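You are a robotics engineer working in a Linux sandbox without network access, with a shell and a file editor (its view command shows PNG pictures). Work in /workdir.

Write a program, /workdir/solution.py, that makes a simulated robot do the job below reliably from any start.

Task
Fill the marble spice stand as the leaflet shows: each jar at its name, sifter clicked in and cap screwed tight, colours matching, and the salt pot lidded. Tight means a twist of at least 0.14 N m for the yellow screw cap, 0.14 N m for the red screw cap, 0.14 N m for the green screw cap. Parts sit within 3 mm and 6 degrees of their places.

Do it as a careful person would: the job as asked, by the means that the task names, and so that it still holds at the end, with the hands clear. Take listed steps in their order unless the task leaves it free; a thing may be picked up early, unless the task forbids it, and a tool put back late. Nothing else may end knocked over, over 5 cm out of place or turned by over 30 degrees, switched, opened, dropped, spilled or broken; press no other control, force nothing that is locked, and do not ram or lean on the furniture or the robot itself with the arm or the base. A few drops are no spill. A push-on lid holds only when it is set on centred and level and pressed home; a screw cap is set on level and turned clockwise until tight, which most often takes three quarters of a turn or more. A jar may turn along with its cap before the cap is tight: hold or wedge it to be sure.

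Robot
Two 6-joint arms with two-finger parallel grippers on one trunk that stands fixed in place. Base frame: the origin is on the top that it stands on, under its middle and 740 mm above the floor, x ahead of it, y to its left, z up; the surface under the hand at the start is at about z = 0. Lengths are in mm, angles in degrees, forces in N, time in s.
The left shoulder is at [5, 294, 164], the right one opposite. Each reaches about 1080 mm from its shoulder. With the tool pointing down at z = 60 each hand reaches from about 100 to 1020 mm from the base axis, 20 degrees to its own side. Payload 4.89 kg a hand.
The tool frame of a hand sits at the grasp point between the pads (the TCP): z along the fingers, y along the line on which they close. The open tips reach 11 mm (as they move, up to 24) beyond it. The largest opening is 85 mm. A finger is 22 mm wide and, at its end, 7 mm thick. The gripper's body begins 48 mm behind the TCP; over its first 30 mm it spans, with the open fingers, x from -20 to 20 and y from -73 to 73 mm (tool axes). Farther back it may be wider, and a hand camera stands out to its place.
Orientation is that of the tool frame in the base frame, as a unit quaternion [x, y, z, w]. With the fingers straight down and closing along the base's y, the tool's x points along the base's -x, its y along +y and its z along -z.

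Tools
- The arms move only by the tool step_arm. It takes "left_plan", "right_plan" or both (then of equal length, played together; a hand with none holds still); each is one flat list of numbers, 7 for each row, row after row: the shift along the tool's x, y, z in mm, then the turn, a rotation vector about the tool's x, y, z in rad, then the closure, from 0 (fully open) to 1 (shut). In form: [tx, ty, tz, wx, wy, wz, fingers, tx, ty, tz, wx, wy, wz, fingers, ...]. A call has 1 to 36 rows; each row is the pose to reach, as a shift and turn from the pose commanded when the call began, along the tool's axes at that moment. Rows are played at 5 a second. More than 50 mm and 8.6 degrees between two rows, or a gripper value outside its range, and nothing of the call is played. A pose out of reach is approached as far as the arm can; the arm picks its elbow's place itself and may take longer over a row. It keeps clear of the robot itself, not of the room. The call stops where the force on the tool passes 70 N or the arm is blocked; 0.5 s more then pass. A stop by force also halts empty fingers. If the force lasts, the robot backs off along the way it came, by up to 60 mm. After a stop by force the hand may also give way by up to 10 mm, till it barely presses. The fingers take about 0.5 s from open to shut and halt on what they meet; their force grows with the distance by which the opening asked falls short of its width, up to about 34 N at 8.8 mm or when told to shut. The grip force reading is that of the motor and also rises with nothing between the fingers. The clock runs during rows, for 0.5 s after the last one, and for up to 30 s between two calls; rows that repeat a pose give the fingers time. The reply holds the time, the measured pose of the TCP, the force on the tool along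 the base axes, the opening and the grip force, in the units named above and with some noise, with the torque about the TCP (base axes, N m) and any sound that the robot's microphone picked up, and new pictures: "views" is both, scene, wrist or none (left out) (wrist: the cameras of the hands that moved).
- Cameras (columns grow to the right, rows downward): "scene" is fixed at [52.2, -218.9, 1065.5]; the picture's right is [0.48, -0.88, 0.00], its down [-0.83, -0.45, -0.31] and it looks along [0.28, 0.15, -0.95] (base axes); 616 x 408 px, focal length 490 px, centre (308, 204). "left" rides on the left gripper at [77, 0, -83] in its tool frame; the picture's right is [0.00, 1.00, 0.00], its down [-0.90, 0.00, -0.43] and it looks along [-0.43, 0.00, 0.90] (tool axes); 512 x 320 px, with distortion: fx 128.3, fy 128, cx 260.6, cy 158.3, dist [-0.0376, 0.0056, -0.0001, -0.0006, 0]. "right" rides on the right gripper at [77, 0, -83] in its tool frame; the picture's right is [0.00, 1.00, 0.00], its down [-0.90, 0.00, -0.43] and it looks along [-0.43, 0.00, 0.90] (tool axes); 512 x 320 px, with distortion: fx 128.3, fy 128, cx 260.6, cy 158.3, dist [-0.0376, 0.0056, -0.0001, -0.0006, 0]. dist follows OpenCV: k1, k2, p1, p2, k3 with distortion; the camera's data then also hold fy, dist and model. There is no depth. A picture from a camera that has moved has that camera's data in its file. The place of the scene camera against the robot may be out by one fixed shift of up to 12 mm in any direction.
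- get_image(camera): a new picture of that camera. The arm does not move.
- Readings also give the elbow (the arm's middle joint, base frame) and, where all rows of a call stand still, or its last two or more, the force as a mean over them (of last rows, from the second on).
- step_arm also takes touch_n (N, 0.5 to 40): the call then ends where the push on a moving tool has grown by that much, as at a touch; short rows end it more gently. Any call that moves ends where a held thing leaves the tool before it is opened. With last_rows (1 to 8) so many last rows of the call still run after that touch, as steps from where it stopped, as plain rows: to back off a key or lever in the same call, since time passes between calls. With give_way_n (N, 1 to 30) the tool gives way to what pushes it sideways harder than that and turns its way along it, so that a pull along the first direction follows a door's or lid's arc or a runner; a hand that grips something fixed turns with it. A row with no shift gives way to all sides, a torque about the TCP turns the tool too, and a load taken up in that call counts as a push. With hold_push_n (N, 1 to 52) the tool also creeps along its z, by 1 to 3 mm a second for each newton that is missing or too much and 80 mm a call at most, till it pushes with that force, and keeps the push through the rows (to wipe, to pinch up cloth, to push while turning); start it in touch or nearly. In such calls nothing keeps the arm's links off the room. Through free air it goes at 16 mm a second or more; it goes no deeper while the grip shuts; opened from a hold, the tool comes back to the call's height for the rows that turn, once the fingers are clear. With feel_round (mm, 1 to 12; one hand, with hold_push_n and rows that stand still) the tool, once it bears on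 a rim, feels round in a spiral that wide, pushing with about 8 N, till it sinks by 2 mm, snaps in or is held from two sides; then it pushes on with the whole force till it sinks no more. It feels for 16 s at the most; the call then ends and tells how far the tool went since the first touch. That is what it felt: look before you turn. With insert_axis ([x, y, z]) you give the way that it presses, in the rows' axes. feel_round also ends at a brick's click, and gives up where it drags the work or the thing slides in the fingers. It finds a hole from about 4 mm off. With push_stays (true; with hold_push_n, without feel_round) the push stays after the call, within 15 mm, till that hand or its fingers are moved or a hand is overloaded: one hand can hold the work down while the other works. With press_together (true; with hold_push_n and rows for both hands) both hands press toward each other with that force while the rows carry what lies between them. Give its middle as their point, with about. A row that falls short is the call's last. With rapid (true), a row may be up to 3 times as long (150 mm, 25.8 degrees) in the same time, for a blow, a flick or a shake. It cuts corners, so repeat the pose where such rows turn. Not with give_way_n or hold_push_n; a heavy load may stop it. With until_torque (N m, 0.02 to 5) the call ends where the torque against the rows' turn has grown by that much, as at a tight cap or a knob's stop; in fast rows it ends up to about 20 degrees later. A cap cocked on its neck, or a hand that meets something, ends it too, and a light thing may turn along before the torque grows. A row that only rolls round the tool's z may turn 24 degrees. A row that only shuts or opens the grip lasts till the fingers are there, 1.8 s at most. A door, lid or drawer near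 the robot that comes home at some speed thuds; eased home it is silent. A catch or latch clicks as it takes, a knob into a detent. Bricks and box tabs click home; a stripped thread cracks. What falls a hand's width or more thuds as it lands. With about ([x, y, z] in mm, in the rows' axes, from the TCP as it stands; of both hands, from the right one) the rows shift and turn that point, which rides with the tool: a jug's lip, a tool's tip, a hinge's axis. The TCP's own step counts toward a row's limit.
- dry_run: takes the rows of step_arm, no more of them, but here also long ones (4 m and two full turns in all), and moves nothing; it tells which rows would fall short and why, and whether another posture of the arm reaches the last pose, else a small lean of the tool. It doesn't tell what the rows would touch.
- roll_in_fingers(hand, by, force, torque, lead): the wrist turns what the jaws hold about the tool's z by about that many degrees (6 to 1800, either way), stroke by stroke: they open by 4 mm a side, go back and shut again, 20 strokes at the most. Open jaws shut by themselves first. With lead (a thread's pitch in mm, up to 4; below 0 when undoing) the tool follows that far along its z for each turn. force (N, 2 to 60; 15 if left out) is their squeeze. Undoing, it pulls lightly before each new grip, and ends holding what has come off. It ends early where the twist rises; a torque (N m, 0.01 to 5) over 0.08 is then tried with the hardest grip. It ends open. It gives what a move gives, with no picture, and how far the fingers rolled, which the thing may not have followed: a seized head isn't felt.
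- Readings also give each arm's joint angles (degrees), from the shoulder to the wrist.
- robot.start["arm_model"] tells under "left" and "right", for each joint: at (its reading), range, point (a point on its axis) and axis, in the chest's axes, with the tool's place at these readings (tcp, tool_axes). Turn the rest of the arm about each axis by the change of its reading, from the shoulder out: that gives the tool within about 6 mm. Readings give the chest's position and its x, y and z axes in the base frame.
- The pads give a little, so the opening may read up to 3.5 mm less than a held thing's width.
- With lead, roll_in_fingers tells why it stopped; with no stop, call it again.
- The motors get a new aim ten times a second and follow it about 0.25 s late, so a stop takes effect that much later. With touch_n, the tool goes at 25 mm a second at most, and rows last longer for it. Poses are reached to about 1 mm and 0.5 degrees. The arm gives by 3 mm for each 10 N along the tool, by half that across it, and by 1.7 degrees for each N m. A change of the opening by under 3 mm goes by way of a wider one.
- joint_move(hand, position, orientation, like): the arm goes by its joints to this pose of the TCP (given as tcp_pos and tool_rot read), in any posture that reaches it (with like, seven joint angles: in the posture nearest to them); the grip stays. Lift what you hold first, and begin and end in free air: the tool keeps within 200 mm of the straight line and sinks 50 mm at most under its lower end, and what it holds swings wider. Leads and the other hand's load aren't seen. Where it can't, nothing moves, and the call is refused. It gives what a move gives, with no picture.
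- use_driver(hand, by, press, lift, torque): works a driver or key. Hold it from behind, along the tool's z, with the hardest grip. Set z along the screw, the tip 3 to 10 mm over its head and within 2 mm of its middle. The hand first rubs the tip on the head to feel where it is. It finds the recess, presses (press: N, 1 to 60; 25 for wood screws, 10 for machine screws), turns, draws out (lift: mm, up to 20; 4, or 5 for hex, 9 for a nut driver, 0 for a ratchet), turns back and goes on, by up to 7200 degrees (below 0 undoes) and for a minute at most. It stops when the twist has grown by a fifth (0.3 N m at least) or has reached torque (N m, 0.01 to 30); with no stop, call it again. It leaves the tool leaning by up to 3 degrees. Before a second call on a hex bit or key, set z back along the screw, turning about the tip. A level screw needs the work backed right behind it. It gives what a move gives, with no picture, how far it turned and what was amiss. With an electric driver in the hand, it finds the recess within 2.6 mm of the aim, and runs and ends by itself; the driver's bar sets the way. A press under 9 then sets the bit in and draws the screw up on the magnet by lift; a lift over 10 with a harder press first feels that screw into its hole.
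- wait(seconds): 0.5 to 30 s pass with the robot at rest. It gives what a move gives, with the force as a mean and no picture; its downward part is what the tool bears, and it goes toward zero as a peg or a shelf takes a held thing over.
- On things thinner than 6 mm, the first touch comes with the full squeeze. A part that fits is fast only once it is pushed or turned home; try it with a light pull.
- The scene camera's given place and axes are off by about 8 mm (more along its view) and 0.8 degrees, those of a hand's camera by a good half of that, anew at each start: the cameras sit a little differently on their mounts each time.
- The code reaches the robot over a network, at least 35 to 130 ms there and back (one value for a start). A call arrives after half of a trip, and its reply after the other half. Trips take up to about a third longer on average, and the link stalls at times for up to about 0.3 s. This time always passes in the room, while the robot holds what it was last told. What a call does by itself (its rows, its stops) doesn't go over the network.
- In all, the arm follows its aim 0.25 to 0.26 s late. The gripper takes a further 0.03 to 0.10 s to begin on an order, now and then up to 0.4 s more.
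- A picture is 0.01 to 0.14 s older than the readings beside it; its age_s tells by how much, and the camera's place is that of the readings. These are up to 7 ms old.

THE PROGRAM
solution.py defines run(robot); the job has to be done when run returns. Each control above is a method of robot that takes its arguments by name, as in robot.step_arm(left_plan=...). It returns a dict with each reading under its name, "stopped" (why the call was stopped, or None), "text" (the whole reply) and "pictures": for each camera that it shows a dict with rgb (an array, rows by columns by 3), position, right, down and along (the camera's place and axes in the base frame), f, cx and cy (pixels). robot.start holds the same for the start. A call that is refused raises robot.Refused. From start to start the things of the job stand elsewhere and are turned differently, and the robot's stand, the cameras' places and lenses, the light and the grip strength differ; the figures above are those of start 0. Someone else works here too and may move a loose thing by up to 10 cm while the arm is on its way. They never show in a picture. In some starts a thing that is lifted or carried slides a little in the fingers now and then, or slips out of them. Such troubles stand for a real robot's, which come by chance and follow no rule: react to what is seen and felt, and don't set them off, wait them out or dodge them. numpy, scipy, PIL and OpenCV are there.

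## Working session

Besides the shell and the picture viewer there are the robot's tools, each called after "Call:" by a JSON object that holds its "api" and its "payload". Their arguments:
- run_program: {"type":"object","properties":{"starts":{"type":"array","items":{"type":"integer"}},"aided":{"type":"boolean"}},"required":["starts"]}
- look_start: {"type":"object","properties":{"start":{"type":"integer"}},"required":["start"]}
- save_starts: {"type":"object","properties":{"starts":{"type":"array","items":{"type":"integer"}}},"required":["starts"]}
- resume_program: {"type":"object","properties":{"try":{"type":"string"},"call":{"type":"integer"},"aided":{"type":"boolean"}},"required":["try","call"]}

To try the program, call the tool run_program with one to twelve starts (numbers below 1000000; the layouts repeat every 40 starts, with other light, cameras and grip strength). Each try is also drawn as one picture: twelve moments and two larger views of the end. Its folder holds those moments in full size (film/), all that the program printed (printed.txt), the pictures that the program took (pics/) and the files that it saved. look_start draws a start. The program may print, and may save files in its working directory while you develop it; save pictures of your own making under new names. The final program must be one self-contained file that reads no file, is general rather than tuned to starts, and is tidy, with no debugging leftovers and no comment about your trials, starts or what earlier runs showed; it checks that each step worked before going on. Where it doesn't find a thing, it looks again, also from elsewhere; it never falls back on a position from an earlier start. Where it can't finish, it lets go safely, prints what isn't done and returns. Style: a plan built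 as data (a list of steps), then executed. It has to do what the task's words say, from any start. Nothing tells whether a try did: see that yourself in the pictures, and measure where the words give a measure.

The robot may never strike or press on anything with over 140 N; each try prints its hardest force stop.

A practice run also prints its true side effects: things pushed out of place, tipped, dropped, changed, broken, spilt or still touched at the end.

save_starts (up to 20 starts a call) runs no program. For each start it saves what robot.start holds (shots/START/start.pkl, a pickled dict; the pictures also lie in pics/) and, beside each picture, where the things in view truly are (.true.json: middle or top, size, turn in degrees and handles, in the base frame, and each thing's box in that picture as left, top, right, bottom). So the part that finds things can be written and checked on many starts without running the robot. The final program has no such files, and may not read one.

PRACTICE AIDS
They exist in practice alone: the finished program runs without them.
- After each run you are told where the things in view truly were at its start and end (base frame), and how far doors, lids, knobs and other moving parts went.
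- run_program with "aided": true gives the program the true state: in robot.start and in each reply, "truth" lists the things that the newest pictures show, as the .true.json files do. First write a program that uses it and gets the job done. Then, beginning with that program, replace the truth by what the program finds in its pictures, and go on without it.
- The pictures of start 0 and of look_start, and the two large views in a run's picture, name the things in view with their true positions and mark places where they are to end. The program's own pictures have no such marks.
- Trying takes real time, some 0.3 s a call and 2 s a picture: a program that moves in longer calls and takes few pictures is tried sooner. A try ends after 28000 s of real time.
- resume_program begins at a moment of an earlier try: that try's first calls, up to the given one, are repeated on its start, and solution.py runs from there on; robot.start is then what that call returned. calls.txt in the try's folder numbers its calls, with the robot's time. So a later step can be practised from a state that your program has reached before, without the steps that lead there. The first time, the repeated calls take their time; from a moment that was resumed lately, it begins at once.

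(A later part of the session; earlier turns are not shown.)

```bash
cd /workdir && wc -l src/*.py dev/*.py && cat mk.sh
```

```text
    91 src/00_head.py
   197 src/10_things.py
   121 src/20_arm.py
   264 src/30_hand.py
   154 src/40_view.py
   204 src/50_search.py
   186 src/55_edges.py
   247 src/60_find.py
   235 src/70_grasp.py
   171 src/80_skills.py
    58 src/90_plan.py
    42 dev/cal.py
    52 dev/d1.py
    11 dev/d2.py
    31 dev/d3.py
    54 dev/data.py
    92 dev/dry.py
    24 dev/e1.py
    19 dev/e2.py
    33 dev/e3.py
    33 dev/e4.py
    36 dev/e5.py
    29 dev/e6.py
     6 dev/ed.py
    32 dev/fake.py
    52 dev/feas.py
    37 dev/guard.py
    18 dev/hooks.py
    18 dev/kin0.py
     4 dev/load.py
    66 dev/log.py
    20 dev/t1.py
    13 dev/vis0.py
    67 dev/xbase.py
  2717 total
# dev build with logging hooks
cd /workdir; { cat src/*.py; echo; echo "_HOOKS=r'''"; cat dev/hooks.py; echo "'''"; cat dev/log.py; [ -n "$1" ] && cat $1; } > solution.py; python3 -c "import ast;ast.parse(open('solution.py').read())"
```

```bash
cd /workdir && cat src/00_head.py src/10_things.py src/20_arm.py
```

```text
"""Fill the marble spice stand: jars, sifters, screw caps, salt pot and lid.

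Lengths are in mm and angles in degrees.  A pose is a 4 x 4 matrix.  The file holds, in this
order: geometry, the things of the job, the arms, the cameras, the skills and the plan.
"""
import copy
import itertools
from collections import namedtuple
from functools import cached_property, partial

import cv2
import numpy as np
from scipy.ndimage import gaussian_filter1d
from scipy.spatial.transform import Rotation

# ---------------------------------------------------------------------------------- geometry

X, Y, Z = np.eye(3)


class Trouble(Exception):
    """A step did not work out as expected."""


def unit(v):
    return v / np.maximum(np.linalg.norm(v, axis=-1, keepdims=True), 1e-9)


def turn(axis, degrees):
    return Rotation.from_rotvec(unit(np.asarray(axis, float)) * np.radians(degrees)).as_matrix()


def make_pose(position=(0, 0, 0), axes=None):
    pose = np.eye(4)
    pose[:3, 3] = position
    if axes is not None:
        pose[:3, :3] = axes
    return pose


def small_pose(v):
    """The pose for a shift v[:3] and a rotation vector v[3:] in degrees."""
    return make_pose(v[:3], cv2.Rodrigues(np.radians(np.asarray(v[3:6], float)))[0])


def shifted(pose, shift):
    return make_pose(pose[:3, 3] + shift, pose[:3, :3])


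def inverse(pose):
    return make_pose(-pose[:3, :3].T @ pose[:3, 3], pose[:3, :3].T)


def apply(pose, points):
    return np.asarray(points, float) @ pose[:3, :3].T + pose[:3, 3]


def difference(a, b):
    """Shift and rotation vector (degrees) from pose a to pose b, along the axes of a."""
    step = inverse(a) @ b
    return np.r_[step[:3, 3], np.degrees(Rotation.from_matrix(step[:3, :3]).as_rotvec())]


def heading(v):
    return np.degrees(np.arctan2(v[1], v[0]))


def wrapped(degrees, period=360):
    return (degrees + period / 2) % period - period / 2


def tilt_of(pose):
    return np.degrees(np.arccos(np.clip(pose[2, 2], -1, 1)))


def level(pose):
    """The same pose with its z axis swung upright the shortest way."""
    swing = turn(np.cross(pose[:3, 2], Z) + 1e-9 * X, tilt_of(pose))
    return make_pose(pose[:3, 3], swing @ pose[:3, :3])


def pointing_down(yaw, pitch=0.0):
    """Tool axes with the camera behind the heading yaw and the fingers pitched toward it."""
    return turn(Z, yaw) @ turn(Y, -pitch) @ np.diag([-1.0, 1.0, -1.0])


def ring(count, offset=0.0):
    angles = (np.arange(count) + offset) * 2 * np.pi / count
    return np.c_[np.cos(angles), np.sin(angles), np.zeros(count)]


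# ------------------------------------------------------------------------ the things of the job

# A thing's frame has its origin in the middle of its foot and z along its axis.  A piece is an
# upright cylinder or square prism.  A grip has a width, a height on the axis, a distance from the
# finger tips and the step by which it can be turned; the first is the one to fit the thing with.
# The seat is the height of the foot above the counter once the thing is fitted.  On its way there
# the thing meets its guide lead_in above the seat, and it comes to rest at most resting above it.
Piece = namedtuple('Piece', 'square radius bottom top')
Grip = namedtuple('Grip', 'width height depth step')
Kind = namedtuple('Kind', 'name pieces grips seat lead_in resting')
Solid = namedtuple('Solid', 'pose half round')

JAR = Kind('jar', [Piece(True, 22, 0, 72), Piece(False, 18, 72, 88)],
           [Grip(44, 55, 14, 90), Grip(36, 82, 6, 15)], 14, 26, 3)
POT = Kind('pot', [Piece(False, 22, 0, 55)], [Grip(44, 43, 12, 15)], 14, 26, 3)
CAP = Kind('cap', [Piece(False, 22, 0, 20)], [Grip(44, 12, 8, 15)], 90, 15, 7)
SIFTER = Kind('sifter', [Piece(False, 14, 0, 7), Piece(False, 18, 7, 10)],
              [Grip(36, 8.5, 3.7, 15)], 95, 7, 4.5)
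LID = Kind('lid', [Piece(False, 16.5, 0, 8), Piece(False, 23, 8, 14), Piece(False, 9, 14, 28)],
           [Grip(18, 23.5, 7, 15)], 61, 8, 4)

NECK_BORE, POT_BORE = 15.5, 18.5
LABEL_HEIGHT, LABEL_HALF = 45.8, (16.3, 9.3)

STAND_HALF = np.array([155.0, 40.0, 20.0])
STAND_TOP = 40.0
POCKETS = {'yellow': -112.5, 'red': -37.5, 'green': 37.5, 'blue': 112.5}
STRIP_Y, STRIP_HALF = -33.0, (21.9, 3.8)
BOARD_TOP = 8.0
BOARD_HALVES = {'left': np.array([110.0, 95.0, 0.0]), 'right': np.array([120.0, 110.0, 0.0])}
DISH_HALF = np.array([65.0, 102.0, 16.0])
LEAFLET_WIDTH, LEAFLET_LENGTH, LEAFLET_LEAN = 420.0, 297.0, 27.0


def box(low, high, frame=np.eye(4)):
    low, high = np.array(low, float), np.array(high, float)
    return Solid(frame @ make_pose((low + high) / 2), (high - low) / 2, False)


def rod(a, b, radius):
    a, b = np.array(a, float), np.array(b, float)
    along = unit(b - a)
    across = unit(np.cross(Y, along))
    axes = np.c_[across, np.cross(along, across), along]
    half = np.array([radius, radius, np.linalg.norm(b - a) / 2])
    return Solid(make_pose((a + b) / 2, axes), half, True)


class Solids:
    """Boxes and cylinders that stand in the way of the robot or of its view."""

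    def __init__(self, solids):
        self.middles = np.array([s.pose[:3, 3] for s in solids])
        self.axes = np.array([s.pose[:3, :3] for s in solids])
        self.halves = np.array([s.half for s in solids])
        self.round = np.array([s.round for s in solids])

    def gaps(self, balls):
        """How far each of the balls (rows of x, y, z, radius) stays from the nearest solid."""
        local = (balls[None, :, :3] - self.middles[:, None]) @ self.axes
        out = np.abs(local) - self.halves[:, None]
        radial = np.hypot(local[self.round, :, 0], local[self.round, :, 1])
        out[self.round, :, 0] = radial - self.halves[self.round, :1]
        out[self.round, :, 1] = -1e3
        distance = np.linalg.norm(np.maximum(out, 0), axis=2) + np.minimum(out.max(axis=2), 0)
        return distance.min(axis=0) - balls[:, 3]

    def hide(self, eye, points):
        """Whether the line of sight from eye to each of the points runs through a solid."""
        start = (eye - self.middles[:, None]) @ self.axes
        step = (points - eye) @ self.axes + 1e-9
        ends = (np.array([-1, 1])[:, None, None, None] * self.halves[:, None] - start) / step
        enter, leave = ends.min(axis=0).max(axis=2), ends.max(axis=0).min(axis=2)
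        nearest = -(start * step)[..., :2].sum(axis=2) / (step[..., :2] ** 2).sum(axis=2)
        nearest = np.minimum(np.maximum(nearest, np.maximum(enter, 0)), np.minimum(leave, 1))
        radial = np.linalg.norm((start + nearest[..., None] * step)[..., :2], axis=2)
        inside = ~self.round[:, None] | (radial < self.halves[:, :1])
        return ((np.maximum(enter, 0) < np.minimum(leave, 1)) & inside).any(axis=0)


class Part:
    """A loose part; pose is None as long as it is not found, and tried lists earlier grasps."""

    def __init__(self, name, kind, colour):
        self.name, self.kind, self.colour = name, kind, colour
        self.paint = 'ochre' if kind is JAR and colour == 'yellow' else colour
        self.pocket = 'blue' if kind is LID else colour
        self.pose, self.flat, self.fitted = None, False, False
        self.tried = []

    @property
    def height(self):
        return self.kind.pieces[-1].top

    @property
    def middle(self):
        return apply(self.pose, Z * self.height / 2)

    def solids(self, pose):
        return [Solid(pose @ make_pose(Z * (p.bottom + p.top) / 2),
                      np.array([p.radius, p.radius, (p.top - p.bottom) / 2]), not p.square)
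                for p in self.kind.pieces]

    def corners(self):
        """Points along the edges of the part, in its own frame."""
        points = []
        for piece in self.kind.pieces:
            outline = ring(16)
            if piece.square:
                outline /= np.abs(outline).max(axis=1, keepdims=True)
            points += [outline * piece.radius + Z * z for z in (piece.bottom, piece.top)]
        return np.vstack(points)

    def balls(self):
        corners = self.corners()[::2]
        return np.c_[corners, np.zeros(len(corners))]

    def lowest(self, pose):
        return apply(pose, self.corners())[:, 2].min()


class Room:
    """What is known of the counter and of all that stands on it."""

    def __init__(self):
        self.stand = None
        self.leaflet = None
        self.dish = None
        self.boards = {}
        self.touched = []
        self.left_wall = 580.0
        parts = [Part(f'{spice} jar', JAR, colour) for spice, colour in
                 (('turmeric', 'yellow'), ('paprika', 'red'), ('parsley', 'green'))]
        parts += [Part(f'{colour} {kind.name}', kind, colour)
                  for kind in (SIFTER, CAP) for colour in ('yellow', 'red', 'green')]
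        parts += [Part('salt pot', POT, 'blue'), Part('salt pot lid', LID, 'brown')]
        self.parts = {part.name: part for part in parts}
        self.play = {colour: np.eye(4) for colour in POCKETS}

    def seat(self, part):
        """The pose of the part when fitted, given how its jar or pot sits in the pocket."""
        place = make_pose((POCKETS[part.pocket], 0, part.kind.seat))
        return self.stand @ place @ self.play[part.pocket]

    def loose_parts(self):
        return [part for part in self.parts.values() if part.pose is not None and not part.fitted]

    def stack(self, part):
        """The parts that are fitted in the same pocket, from the bottom up."""
        return [p for p in self.parts.values() if p.fitted and p.pocket == part.pocket]

    def under(self, part):
        """The parts that this one lies on, if it lies on top of its jar or pot."""
        near = np.linalg.norm(part.pose[:3, 3] - self.seat(part)[:3, 3]) < 25
        return self.stack(part) if near else []

    def place_stand(self, pose):
        self.stand = pose
        for part in self.parts.values():
            if part.fitted:
                part.pose = self.seat(part)

    def beside_boards(self, points):
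        """How far points lie outside the boards, seen from above; below zero on a board."""
        slabs = [Solid(pose, BOARD_HALVES[side] + Z * 1e3, False)
                 for side, pose in self.boards.items()]
        return Solids(slabs).gaps(np.c_[points, np.zeros(len(points))])

    def ground(self, points, margin=0.0):
        return np.where(self.beside_boards(points) < margin, BOARD_TOP, 0.0)

    def furniture(self):
        solids = [box((-400, self.left_wall, -50), (900, 1200, 1500)),
                  box((685, -1200, -50), (1200, 1200, 1500)),
                  rod((0, 0, 0), (0, 0, 90), 55),
                  box((-130, -26, 80), (75, 26, 108)),
                  rod((0, 0, 100), (-200, 0, 800), 20)]
        if self.leaflet is not None:
            half = LEAFLET_WIDTH / 2
            face = self.leaflet @ make_pose(axes=turn(Y, LEAFLET_LEAN))
            solids += [box((0, -half, 0), (30, half, LEAFLET_LENGTH), face),
                       box((0, -half, 0), (193, half, 6), self.leaflet),
                       box((90, -half, 0), (193, half, 170), self.leaflet)]
        if self.dish is not None:
            solids.append(box(-DISH_HALF * [1, 1, 0], DISH_HALF * [1, 1, 2], self.dish))
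        return solids + self.touched

    def obstacles(self, without=()):
        solids = self.furniture()
        if self.stand is not None and 'stand' not in without:
            solids.append(Solid(self.stand @ make_pose(Z * STAND_HALF[2]), STAND_HALF, False))
        for part in self.parts.values():
            if part.pose is not None and part not in without:
                solids += part.solids(part.pose)
        return Solids(solids)


# -------------------------------------------------------------------------------- the arm model

MIRROR = {'left': np.array([1.0, -1.0, 1.0]), 'right': np.ones(3)}
SHOULDER = np.array([60.0, -420.0, 164.0])
UPPER_ARM, FOREARM, WRIST_OFFSET, WRIST_LINK, TOOL_LENGTH = 425.0, 392.0, 134.0, 100.0, 242.0
JOINT_LOW = np.array([-166, -92, 8, -60, 20, -168])
JOINT_HIGH = np.array([166, 108, 162.5, 265, 160, 168])
OPEN = 85.0
BASES = {side: np.array([(*(SHOULDER * mirror)[:2], z, 65 if z < 60 else 51)
                         for z in (0, 24, 48, 78, 108, 138, 168, 198)])
         for side, mirror in MIRROR.items()}
# The robot keeps these balls, which stand for the open hand, a margin away from its own body.
GUARDED = np.array([(x, side * y, 10.6, 0) for x in (-11, 11) for y in (42.5, 49.5)
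                    for side in (1, -1)]
                   + [(0, 57, -47, 21), (0, -57, -47, 21), (0, 0, -95, 47), (0, 0, -135, 42),
                      (82, 0, -105, 18)])
SELF_MARGIN, ARM_MARGIN = 40.0, 36.0


def joints_for(side, pose):
    """Joint angles that put the tool at pose with the elbow up, or None if there are none."""
    mirror = MIRROR[side]
    x, z = pose[:3, 0] * mirror, pose[:3, 2] * mirror
    wrist = pose[:3, 3] * mirror - TOOL_LENGTH * z - SHOULDER
    radius = np.hypot(wrist[0], wrist[1])
    if radius <= WRIST_OFFSET:
        return None
    pan = np.arctan2(wrist[1], wrist[0]) - np.arcsin(WRIST_OFFSET / radius)
    ahead, aside = np.array([[np.cos(pan), np.sin(pan), 0], [-np.sin(pan), np.cos(pan), 0]])
    link = unit(np.cross(z, aside))
    end = wrist - WRIST_LINK * link
    out, up = end @ ahead, end[2]
    cosine = (out ** 2 + up ** 2 - UPPER_ARM ** 2 - FOREARM ** 2) / (2 * UPPER_ARM * FOREARM)
    if abs(cosine) > 1:
        return None
    elbow = np.arccos(cosine)
    lift = np.arctan2(out, up) - np.arctan2(FOREARM * np.sin(elbow), UPPER_ARM + FOREARM * cosine)
    joints = np.degrees([pan, lift, elbow, lift + elbow + np.arctan2(link[2], link @ ahead),
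                         np.arccos(z @ aside), np.arctan2(np.cross(x, link) @ z, -link @ x)])
    return joints if np.all((joints > JOINT_LOW) & (joints < JOINT_HIGH)) else None


def tip_reach(width):
    """How far the finger tips reach beyond the tool's centre at this opening."""
    return 57.15 * np.sqrt(1 - (width / 114.3 - 0.1) ** 2) - 32.8


def finger_balls(width):
    tip = tip_reach(width)
    return np.array([(x, side * (width / 2 + radius), tip - back, radius)
                     for side in (1, -1) for x in (-7.5, 0, 7.5)
                     for back, radius in ((3.5, 3.5), (12, 4), (22, 5), (33, 6))])


def palm_balls(width):
    balls = [(0, 0, -68, 20), (0, 0, -100, 44), (0, 0, -135, 42), (-42, 0, -105, 15),
             (58, 0, -108, 10), (82, 0, -96, 20)]
    for side in (1, -1):
        balls += [(0, side * (width / 2 + 13), tip_reach(width) - 48, 14),
                  (0, side * 24, -68, 20), (0, side * (45 + width / 10), -60, 20)]
    return np.array(balls, float)


def place_balls(pose, balls):
    return np.c_[apply(pose, balls[:, :3]), balls[:, 3]]


def ball_gap(a, b):
    distance = np.linalg.norm(a[:, None, :3] - b[None, :, :3], axis=2)
    return (distance - a[:, None, 3] - b[None, :, 3]).min()


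class Posture:
    """An arm at given joint angles, as balls in the base frame."""

    def __init__(self, side, joints, width):
        pan, lift, elbow, bend, swing, roll = np.radians(joints)
        self.joints, mirror = joints, MIRROR[side]
        self.other_base = BASES[side] * [1, -1, 1, 1]
        ahead, aside = np.array([[np.cos(pan), np.sin(pan), 0], [-np.sin(pan), np.cos(pan), 0]])
        knee = SHOULDER + UPPER_ARM * (np.sin(lift) * ahead + np.cos(lift) * Z)
        end = knee + FOREARM * (np.sin(lift + elbow) * ahead + np.cos(lift + elbow) * Z)
        link = np.cos(bend - lift - elbow) * ahead + np.sin(bend - lift - elbow) * Z
        wrist = end + WRIST_LINK * link + WRIST_OFFSET * aside
        z = np.cos(swing) * aside + np.sin(swing) * np.cross(aside, link)
        x = -np.cos(roll) * link + np.sin(roll) * np.cross(link, z)

        def chain(a, b, radius, count):
            share = np.linspace(0, 1, count)[:, None]
            return np.c_[(a + share * (b - a)) * mirror, np.full(count, radius)]

        self.tool = make_pose((wrist + TOOL_LENGTH * z) * mirror,
                              np.c_[x * mirror, np.cross(z * mirror, x * mirror), z * mirror])
        self.upper_arm = chain(SHOULDER + 138 * aside, knee + 138 * aside, 52, 18)
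        self.post = np.vstack([BASES[side], self.upper_arm])
        self.housing = chain(SHOULDER + 60 * aside, SHOULDER + 150 * aside, 60, 4)
        self.forearm = np.vstack([chain(knee + 27 * aside, knee + 147 * aside, 56, 4),
                                  chain(knee + 7 * aside, end + 7 * aside, 39, 12)])
        self.wrist = np.vstack([chain(end - 13 * aside, end + 127 * aside, 40, 5),
                                chain(wrist - 110 * link, wrist + 10 * link, 40, 5),
                                chain(wrist - 20 * z, wrist + 70 * z, 40, 4)])
        self.palm = place_balls(self.tool, palm_balls(width))
        self.fingers = place_balls(self.tool, finger_balls(width))
        self.front = np.vstack([self.wrist, place_balls(self.tool, GUARDED)])
        self.links = np.vstack([self.upper_arm, self.housing, self.forearm, self.front])

    def self_gap(self):
        """Room left before the hand comes nearer to the robot's body than it is allowed to."""
        return min(ball_gap(self.front, self.post) - SELF_MARGIN,
                   ball_gap(self.front, self.housing) - 10,
                   ball_gap(self.links, self.other_base) - SELF_MARGIN - 2)

    def gap_to(self, other):
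        return ball_gap(self.links, other.links) - ARM_MARGIN

    def room_gap(self, obstacles):
        arm = np.vstack([self.forearm, self.wrist, self.palm])
        return min(obstacles.gaps(arm).min() - 8, obstacles.gaps(self.fingers).min(),
                   (arm[:, 2] - arm[:, 3]).min() - BOARD_TOP - 6)
```

```bash
cd /workdir && cat src/30_hand.py src/40_view.py
```

```text
# ------------------------------------------------------------------------------ moving the hands

ROW_SHIFT, ROW_TURN, CALL_ROWS, CALL_TURN = 42.0, 7.5, 34, 160.0
CRUISE = 122.0          # fingers and loads travel at this height, above all loose things
TRAVEL_GAP = 12.0


def rows_needed(a, b, shift=ROW_SHIFT):
    step = difference(a, b)
    return max(np.linalg.norm(step[:3]) / shift, np.linalg.norm(step[3:]) / ROW_TURN)


def straight(a, b, shift=ROW_SHIFT):
    """Poses on the straight way from a to b, one for each row."""
    count, step = int(rows_needed(a, b, shift)) + 1, difference(a, b)
    return [a @ small_pose(step * i / count) for i in range(1, count + 1)]


def backed(pose, distance):
    return pose @ make_pose(-Z * distance)


def thinned(poses):
    """Those poses after the first that are needed as rows."""
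    kept = poses[:1]
    for pose, following in zip(poses[1:], poses[2:]):
        if rows_needed(kept[-1], following) > 1:
            kept.append(pose)
    return kept[1:] + poses[-1:]


class Rig:
    """The robot, its latest readings and the room as it knows it."""

    def __init__(self, robot):
        self.robot, self.reading = robot, dict(robot.start)
        self.room = Room()
        self.left, self.right = Hand(self, 'left'), Hand(self, 'right')
        self.left.other, self.right.other = self.right, self.left
        self.hands = [self.left, self.right]

    def call(self, control, **arguments):
        try:
            reply = getattr(self.robot, control)(**arguments)
        except self.robot.Refused as refusal:
            raise Trouble(f'{control} was refused: {refusal}') from refusal
        self.reading.update(reply)
        for hand in self.hands:
            hand.width = min(hand.read('grip_width'), OPEN)
        return reply


class Hand:
    """One arm with its gripper and camera; load is the part held and hold its pose in the tool."""

    def __init__(self, rig, side):
        self.rig, self.room, self.side, self.other = rig, rig.room, side, None
        self.width = self.opening = OPEN
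        self.load, self.hold, self.grip = None, None, None
        self.mount = np.zeros(6)

    def read(self, name):
        return self.rig.reading[f'{self.side}_{name}']

    @property
    def pose(self):
        axes = Rotation.from_quat(self.read('tool_rot')).as_matrix()
        return make_pose(self.read('tcp_pos'), axes)

    @property
    def posture(self):
        return Posture(self.side, np.delete(self.read('joint angles'), 2), self.width)

    def bearing_of(self, point):
        return heading(point - SHOULDER * MIRROR[self.side])

    def distance_to(self, point):
        return np.linalg.norm((point - SHOULDER * MIRROR[self.side])[:2])

    def supposing(self, width, load=None, hold=None):
        """A copy of the hand with another opening and load, to plan with."""
        hand = copy.copy(self)
        hand.width, hand.load, hand.hold = width, load, hold
        return hand

    def posture_at(self, pose):
        joints = joints_for(self.side, pose)
        return None if joints is None else Posture(self.side, joints, self.width)

    def postures_to(self, start, goal):
        """Postures along a straight way, or None if a part of it is out of reach."""
        postures = [self.posture_at(pose) for pose in straight(start, goal, 20)]
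        return None if None in postures else postures

    def underside(self, pose):
        """Height of the lowest point of fingers and load with the tool at pose."""
        low = (place_balls(pose, finger_balls(self.width)) @ [0, 0, 1, -1]).min()
        return min(low, self.load.lowest(pose @ self.hold)) if self.load else low

    def clear(self, postures, obstacles, gap, spare=0.0):
        """Whether arm and load keep gap to the obstacles, and spare to the robot, throughout."""
        for posture in postures:
            if posture is None or posture.self_gap() < spare or posture.room_gap(obstacles) < gap:
                return False
            if self.load:
                balls = place_balls(posture.tool @ self.hold, self.load.balls())
                if min(obstacles.gaps(balls).min(), ball_gap(balls, posture.post)) < gap:
                    return False
        return True

    def can_pass(self, poses, obstacles, gap=2.0):
        """Whether the straight ways from each of the poses to the next are clear."""
        ways = (self.postures_to(a, b) for a, b in zip(poses, poses[1:]))
        return (self.clear([self.posture_at(poses[-1]), self.posture_at(poses[0])], obstacles, gap)
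                and all(way and self.clear(way, obstacles, gap) for way in ways))

    def raised(self, pose, height=CRUISE):
        return shifted(pose, Z * max(height - self.underside(pose), 0))

    def swing(self, a, b):
        """Postures from a to b with all joints turning evenly."""
        count = int(np.abs(b.joints - a.joints) @ [1, 1, 1, 0.5, 0.5, 0.3] / 1.5) + 1
        return [Posture(self.side, a.joints + (b.joints - a.joints) * i / count, self.width)
                for i in range(1, count + 1)]

    def perches(self):
        """Postures high over the counter, to rest in or to pass through; the first is home."""
        mirror = MIRROR[self.side]
        for height, radius, bearing in itertools.product(
                (300, 440, 600), (380, 520), (0, 25, -25, 50, -50, 75, -75, 100, -100)):
            place = (SHOULDER * [1, 1, 0] + radius * turn(Z, bearing) @ X + height * Z) * mirror
            posture = self.posture_at(make_pose(place, pointing_down(bearing * mirror[1])))
            if posture and abs(place[1]) < 780:
                yield posture

    def routes(self, goal, avoid=None):
        """Clear ways that lead up, across and down to goal, each as a list of postures."""
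        obstacles, here = self.room.obstacles([self.load]), self.posture

        def free(postures, gap, spare):
            return (postures is not None and self.clear(postures[1::2], obstacles, gap, spare)
                    and not (avoid and any(p.gap_to(avoid) < 0 for p in postures[3::3])))

        if not self.clear([self.posture_at(goal)], obstacles, 2):
            return
        legs = []
        for height in (CRUISE, 180, 280):
            top = self.raised(goal, height)
            up = self.postures_to(self.pose, self.raised(self.pose, height))
            down, over = self.postures_to(top, goal), self.posture_at(top)
            if over and free(down, 2, 0):
                legs.append(([here] + (up if free(up, -2, -3) else []), [over] + down))
        for perch, (up, down) in itertools.product([None, *self.perches()], legs):
            stops = [up[-1], perch, down[0]] if perch else [up[-1], down[0]]
            across = [p for a, b in zip(stops, stops[1:]) for p in self.swing(a, b)]
            gap = min(TRAVEL_GAP, *(p.room_gap(obstacles) - 2 for p in (up[-1], down[0])))
            spare = min(TRAVEL_GAP, *(p.self_gap() - 1 for p in (up[-1], down[0])))
            if free(across, gap, spare):
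                yield up + across + down[1:]

    def refuges(self, postures, margin=0.0):
        """Postures that leave room for the other arm in all of these; None stands for staying."""
        def gap(mine):
            return min(p.gap_to(mine) for p in postures[::3] + postures[-1:])

        here, obstacles = self.posture, self.room.obstacles([self.load])
        if gap(here) > margin:
            return [None]
        gaps = {perch: gap(perch) for perch in self.perches() if self.clear([perch], obstacles, 12)}
        return sorted((perch for perch in gaps if gaps[perch] > margin), key=lambda perch:
                      np.abs(perch.joints - here.joints)[:3].sum() - 4 * min(gaps[perch], 80))

    def follow(self, way):
        self.play(thinned([posture.tool for posture in way]))

    def retire(self, perch):
        """Go to the perch if that can be done with the other arm where it is."""
        way = next(self.routes(perch.tool, self.other.posture), None)
        if way:
            self.follow(way)
        return way is not None

    def give_way(self, postures):
        """Leave room for the other arm in all of these postures; tells whether that worked."""
        return any(perch is None or self.retire(perch) for perch in self.refuges(postures)[:6])

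    def claim(self, poses):
        """Have the other arm leave room for this one at all of these poses."""
        postures = [posture for posture in map(self.posture_at, poses) if posture]
        if postures and not self.other.give_way(postures):
            raise Trouble(f'the {self.other.side} arm cannot get out of the way')

    def play(self, poses, **options):
        """Run the tool through poses.  Gives the last reply; only a touch may end it early."""
        while True:
            here = self.pose
            rows = [difference(here, pose) for pose in poses[:CALL_ROWS]]
            rows = list(itertools.takewhile(lambda r: np.linalg.norm(r[3:]) < CALL_TURN, rows))
            plan = [float(number) for row in rows + rows[-1:]
                    for number in (*row[:3], *np.radians(row[3:]), 1 - self.opening / OPEN)]
            reply = self.rig.call('step_arm', **{f'{self.side}_plan': plan}, **options)
            if self.load and self.width < self.grip.width - 6:
                part, self.load = self.load, None
                part.pose, part.flat = make_pose(self.pose[:3, 3] * [1, 1, 0]), False
                raise Trouble(f'the {part.name} has left the fingers')
            if options and (reply['stopped'] or len(rows) == len(poses)):
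                return reply
            if reply['stopped'] or rows_needed(self.pose, poses[len(rows) - 1]) > 0.25:
                raise Trouble(f'the {self.side} arm was held up: {reply["stopped"]}')
            poses = poses[len(rows):]
            if not poses:
                return reply

    def reach(self, goal, onward=()):
        """Go to goal if there is a clear way, with room made for the poses that follow it."""
        ahead = [posture for posture in map(self.posture_at, onward) if posture] * 3
        for way in itertools.islice(self.routes(goal), 8):
            if self.other.give_way(way + ahead):
                self.follow(way)
                return True
        return False

    def travel(self, goal, onward=()):
        """Go to goal, by way of both arms' homes if they block each other."""
        if not self.reach(goal, onward):
            for hand in (self, self.other, self):
                hand.retire(next(hand.perches()))
            if not self.reach(goal, onward):
                raise Trouble(f'there is no clear way for the {self.side} hand')

    def slide(self, goal, shift=ROW_SHIFT, **options):
        """Go straight to goal."""
        self.claim(straight(self.pose, goal, 20))
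        return self.play(straight(self.pose, goal, shift), **options)

    def settle(self, goal):
        """Go straight to goal and correct what is left of the way."""
        for _ in range(4):
            self.slide(goal)
            step = difference(self.pose, goal)
            if np.linalg.norm(step[:2]) < 0.7 and np.linalg.norm(step[3:]) < 0.5:
                return

    def feel(self, goal, force=5.0, shift=ROW_SHIFT):
        """Go slowly toward goal; tells whether something was touched on the way."""
        return bool(self.slide(goal, shift, touch_n=force)['stopped'])

    def lower(self, goal):
        if self.feel(goal):
            raise Trouble(f'the {self.side} hand has touched something on its way down')

    def withdraw(self, back=0.0):
        """Go back along the fingers and then up to cruising height."""
        poses = [self.pose, backed(self.pose, back)]
        poses.append(self.raised(poses[-1]))
        poses = straight(*poses[:2], 15) + straight(*poses[1:])
        self.claim(poses)
        self.play(poses)

    def set_fingers(self, opening):
        self.opening = float(np.clip(opening, 0, OPEN))
        self.play([self.pose] * 2)


# ---------------------------------------------------------------------------------------- views

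CAMERA = np.array([77.0, 0.0, -83.0])
CAMERA_AXES = np.array([[0, -0.903, -0.43], [1, 0, 0], [0, -0.43, 0.903]])

# For each paint: the hues at which it sets in, is full, begins to fade and is gone, and the
# saturations at which it sets in and is full.
PAINTS = {'yellow': ((38, 42, 62, 72), (0.12, 0.3)), 'ochre': ((24, 30, 47, 54), (0.45, 0.62)),
          'red': ((-24, -12, 14, 20), (0.12, 0.35)), 'green': ((55, 70, 150, 170), (0.08, 0.25)),
          'blue': ((195, 208, 232, 250), (0.1, 0.3)), 'brown': ((6, 15, 31, 36), (0.06, 0.2))}


def ramp(values, low, high):
    return np.clip((values - low) / (high - low), 0, 1)


def grid(xs, ys, z):
    return np.stack(np.meshgrid(xs, ys, [z], indexing='ij'), axis=-1)[:, :, 0].astype(float)


def pick_up(image, pixels):
    """The values of an image at an array of pixels with two leading axes."""
    return cv2.remap(image, pixels.astype(np.float32), None, cv2.INTER_LINEAR)


def hand_solids(width):
    """Fingers, knuckles and palm in the tool's frame, as far as they block the hand's camera."""
    tip, solids = tip_reach(width), [box((-38, -45, -150), (38, 45, -62))]
    for side in (1, -1):
        mirror = np.diag([1.0, side, 1.0, 1.0])
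        solids += [box((-11.5, width / 2, tip - 40), (11.5, width / 2 + 8, tip + 0.5), mirror),
                   box((-15, width / 2 + 2, tip - 58), (15, width / 2 + 24, tip - 34), mirror),
                   box((-20, width / 2, -90), (20, 54 + width / 4, tip - 52), mirror),
                   box((-20, 8 + width / 5, -90), (20, 50, tip - 66), mirror)]
    return solids


class Outlook:
    """Where things show to a hand's camera when the tool is at a given pose."""

    def __init__(self, hand, tool, posture):
        picture = hand.rig.robot.start['pictures'][hand.side]
        self.rows, self.columns = picture['rgb'].shape[:2]
        self.lens = picture['f'], picture['fy'], picture['cx'], picture['cy'], picture['dist']
        self.tool, self.mount = tool, hand.mount
        self.nominal = tool @ make_pose(CAMERA, CAMERA_AXES)
        self.arms = np.vstack([posture.post, posture.housing, posture.forearm,
                               BASES[hand.other.side]])
        self.fingers = [Solid(tool @ s.pose, s.half, False) for s in hand_solids(hand.width)]
        load = hand.load.solids(tool @ hand.hold) if hand.load else []
        self.in_front = Solids(self.fingers + load)

    def camera(self, mount=None):
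        return self.nominal @ small_pose(self.mount if mount is None else mount)

    @property
    def eye(self):
        return self.camera()[:3, 3]

    def pixels(self, points, mount=None):
        """Columns and rows at which points show; far outside the picture if they do not."""
        local = apply(inverse(self.camera(mount)), points)
        depth = np.maximum(local[..., 2], np.hypot(local[..., 0], local[..., 1]) / 3.2 + 1e-6)
        x, y = local[..., 0] / depth, local[..., 1] / depth
        fx, fy, cx, cy, (k1, k2, p1, p2, _) = self.lens
        r2 = x * x + y * y
        scale = 1 + k1 * r2 + k2 * r2 * r2
        return np.stack([fx * (x * scale + 2 * p1 * x * y + p2 * (r2 + 2 * x * x)) + cx,
                         fy * (y * scale + 2 * p2 * x * y + p1 * (r2 + 2 * y * y)) + cy], axis=-1)

    def sees(self, points, obstacles=None):
        """Whether points lie in the picture with nothing that is known in front of them."""
        pixels, eye = self.pixels(points), self.eye
        seen = np.all((pixels > 3) & (pixels < [self.columns - 4, self.rows - 4]), axis=1)
        seen[seen] = ~self.in_front.hide(eye, points[seen])
        rays, balls = points[seen] - eye, self.arms[:, :3] - eye
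        along = unit(rays) @ balls.T
        missed = (balls ** 2).sum(axis=1) - along ** 2 > self.arms[:, 3] ** 2
        reach = np.linalg.norm(rays, axis=1, keepdims=True)
        seen[seen] = (missed | (along < 0) | (along > reach)).all(axis=1)
        if obstacles is not None:
            seen[seen] = ~obstacles.hide(eye, points[seen])
        return seen


class View(Outlook):
    """A new picture from a hand's camera."""

    def __init__(self, hand):
        picture = hand.rig.call('get_image', camera=hand.side)['pictures'][hand.side]
        super().__init__(hand, hand.pose, hand.posture)
        axes = Rotation.from_matrix(np.c_[picture['right'], picture['down'], picture['along']])
        self.nominal[:3, :3] = axes.as_matrix()
        self.arms = np.vstack([self.arms, hand.other.posture.links, hand.other.posture.palm])
        self.side, self.rgb, self.layers = hand.side, np.asarray(picture['rgb'], np.float32), {}

    def of_load(self):
        """The same view, with the load as a thing to look at rather than as a hindrance."""
        view = copy.copy(self)
        view.in_front = Solids(self.fingers)
        vars(view).pop('unblocked', None)
        return view

    @cached_property
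    def unblocked(self):
        """An image that is 1 where the robot does not block the view."""
        rows, columns = self.rows, self.columns
        fx, fy, cx, cy, distortion = self.lens
        pixels = grid(np.arange(3.5, columns, 8), np.arange(3.5, rows, 8), 0)
        rays = cv2.undistortPoints(pixels[..., :2].reshape(-1, 1, 2),
                                   np.array([[fx, 0, cx], [0, fy, cy], [0, 0, 1]]), distortion)
        rays = unit(np.c_[rays[:, 0], np.ones(len(rays))])
        seen = self.sees(apply(self.camera(), rays * 900)).reshape(pixels.shape[:2]).T
        return ramp(cv2.resize(seen.astype(np.float32), (columns, rows)), 0.5, 1)

    @cached_property
    def hsv(self):
        """Hue, saturation and value, scaled so that the counter is a grey of value 1."""
        counter = grid(range(60, 441, 20), range(-480, 481, 20), 0).reshape(-1, 3)
        counter = counter[self.sees(counter)]
        colours = pick_up(self.rgb, self.pixels(counter)[None])[0] if len(counter) else []
        greys = [c + 1 for c in colours if np.ptp(c) < 0.28 * c.max()] or [np.full(3, 80.0)]
        cast = np.median([c / c.mean() for c in greys], axis=0)
        grey = cast * np.median(np.mean(greys, axis=1))
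        hue, saturation, value = cv2.split(cv2.cvtColor((self.rgb / grey).astype(np.float32),
                                                        cv2.COLOR_RGB2HSV))
        return (hue + 60) % 360 - 60, saturation, value

    def layer(self, paint):
        """An image of how much each pixel looks like this paint, from 0 to 1.

        White is lighter than the counter as a whole, pale is lighter than what lies around it.
        """
        if paint not in self.layers:
            hue, saturation, value = self.hsv
            if paint == 'white':
                layer = ramp(value * (1 - saturation), 1.0, 1.7) * ramp(saturation, 0.35, 0.2)
            elif paint == 'light':
                layer = np.log(np.clip(value, 0.6, 1.8)) * (1 - self.layer('white'))
            elif paint == 'pale':
                pale = cv2.GaussianBlur(value * (1 - saturation), (0, 0), 0.6)
                ground = cv2.blur(cv2.morphologyEx(pale, cv2.MORPH_OPEN, np.ones((23, 23))), (9, 9))
                layer = ramp(pale / (ground + 0.25), 1.05, 1.6) * ramp(saturation, 0.4, 0.22)
            else:
                hues, saturations = PAINTS[paint]
                layer = (ramp(hue, *hues[:2]) * ramp(hue, hues[3], hues[2])
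                         * ramp(saturation, *saturations))
                strength = layer * saturation * value
                fringe = 0.2 * cv2.dilate(strength, np.ones((5, 5)))
                layer = layer * ramp(strength - fringe, 0.05, 0.18)
            self.layers[paint] = layer.astype(np.float32)
        return self.layers[paint]
```

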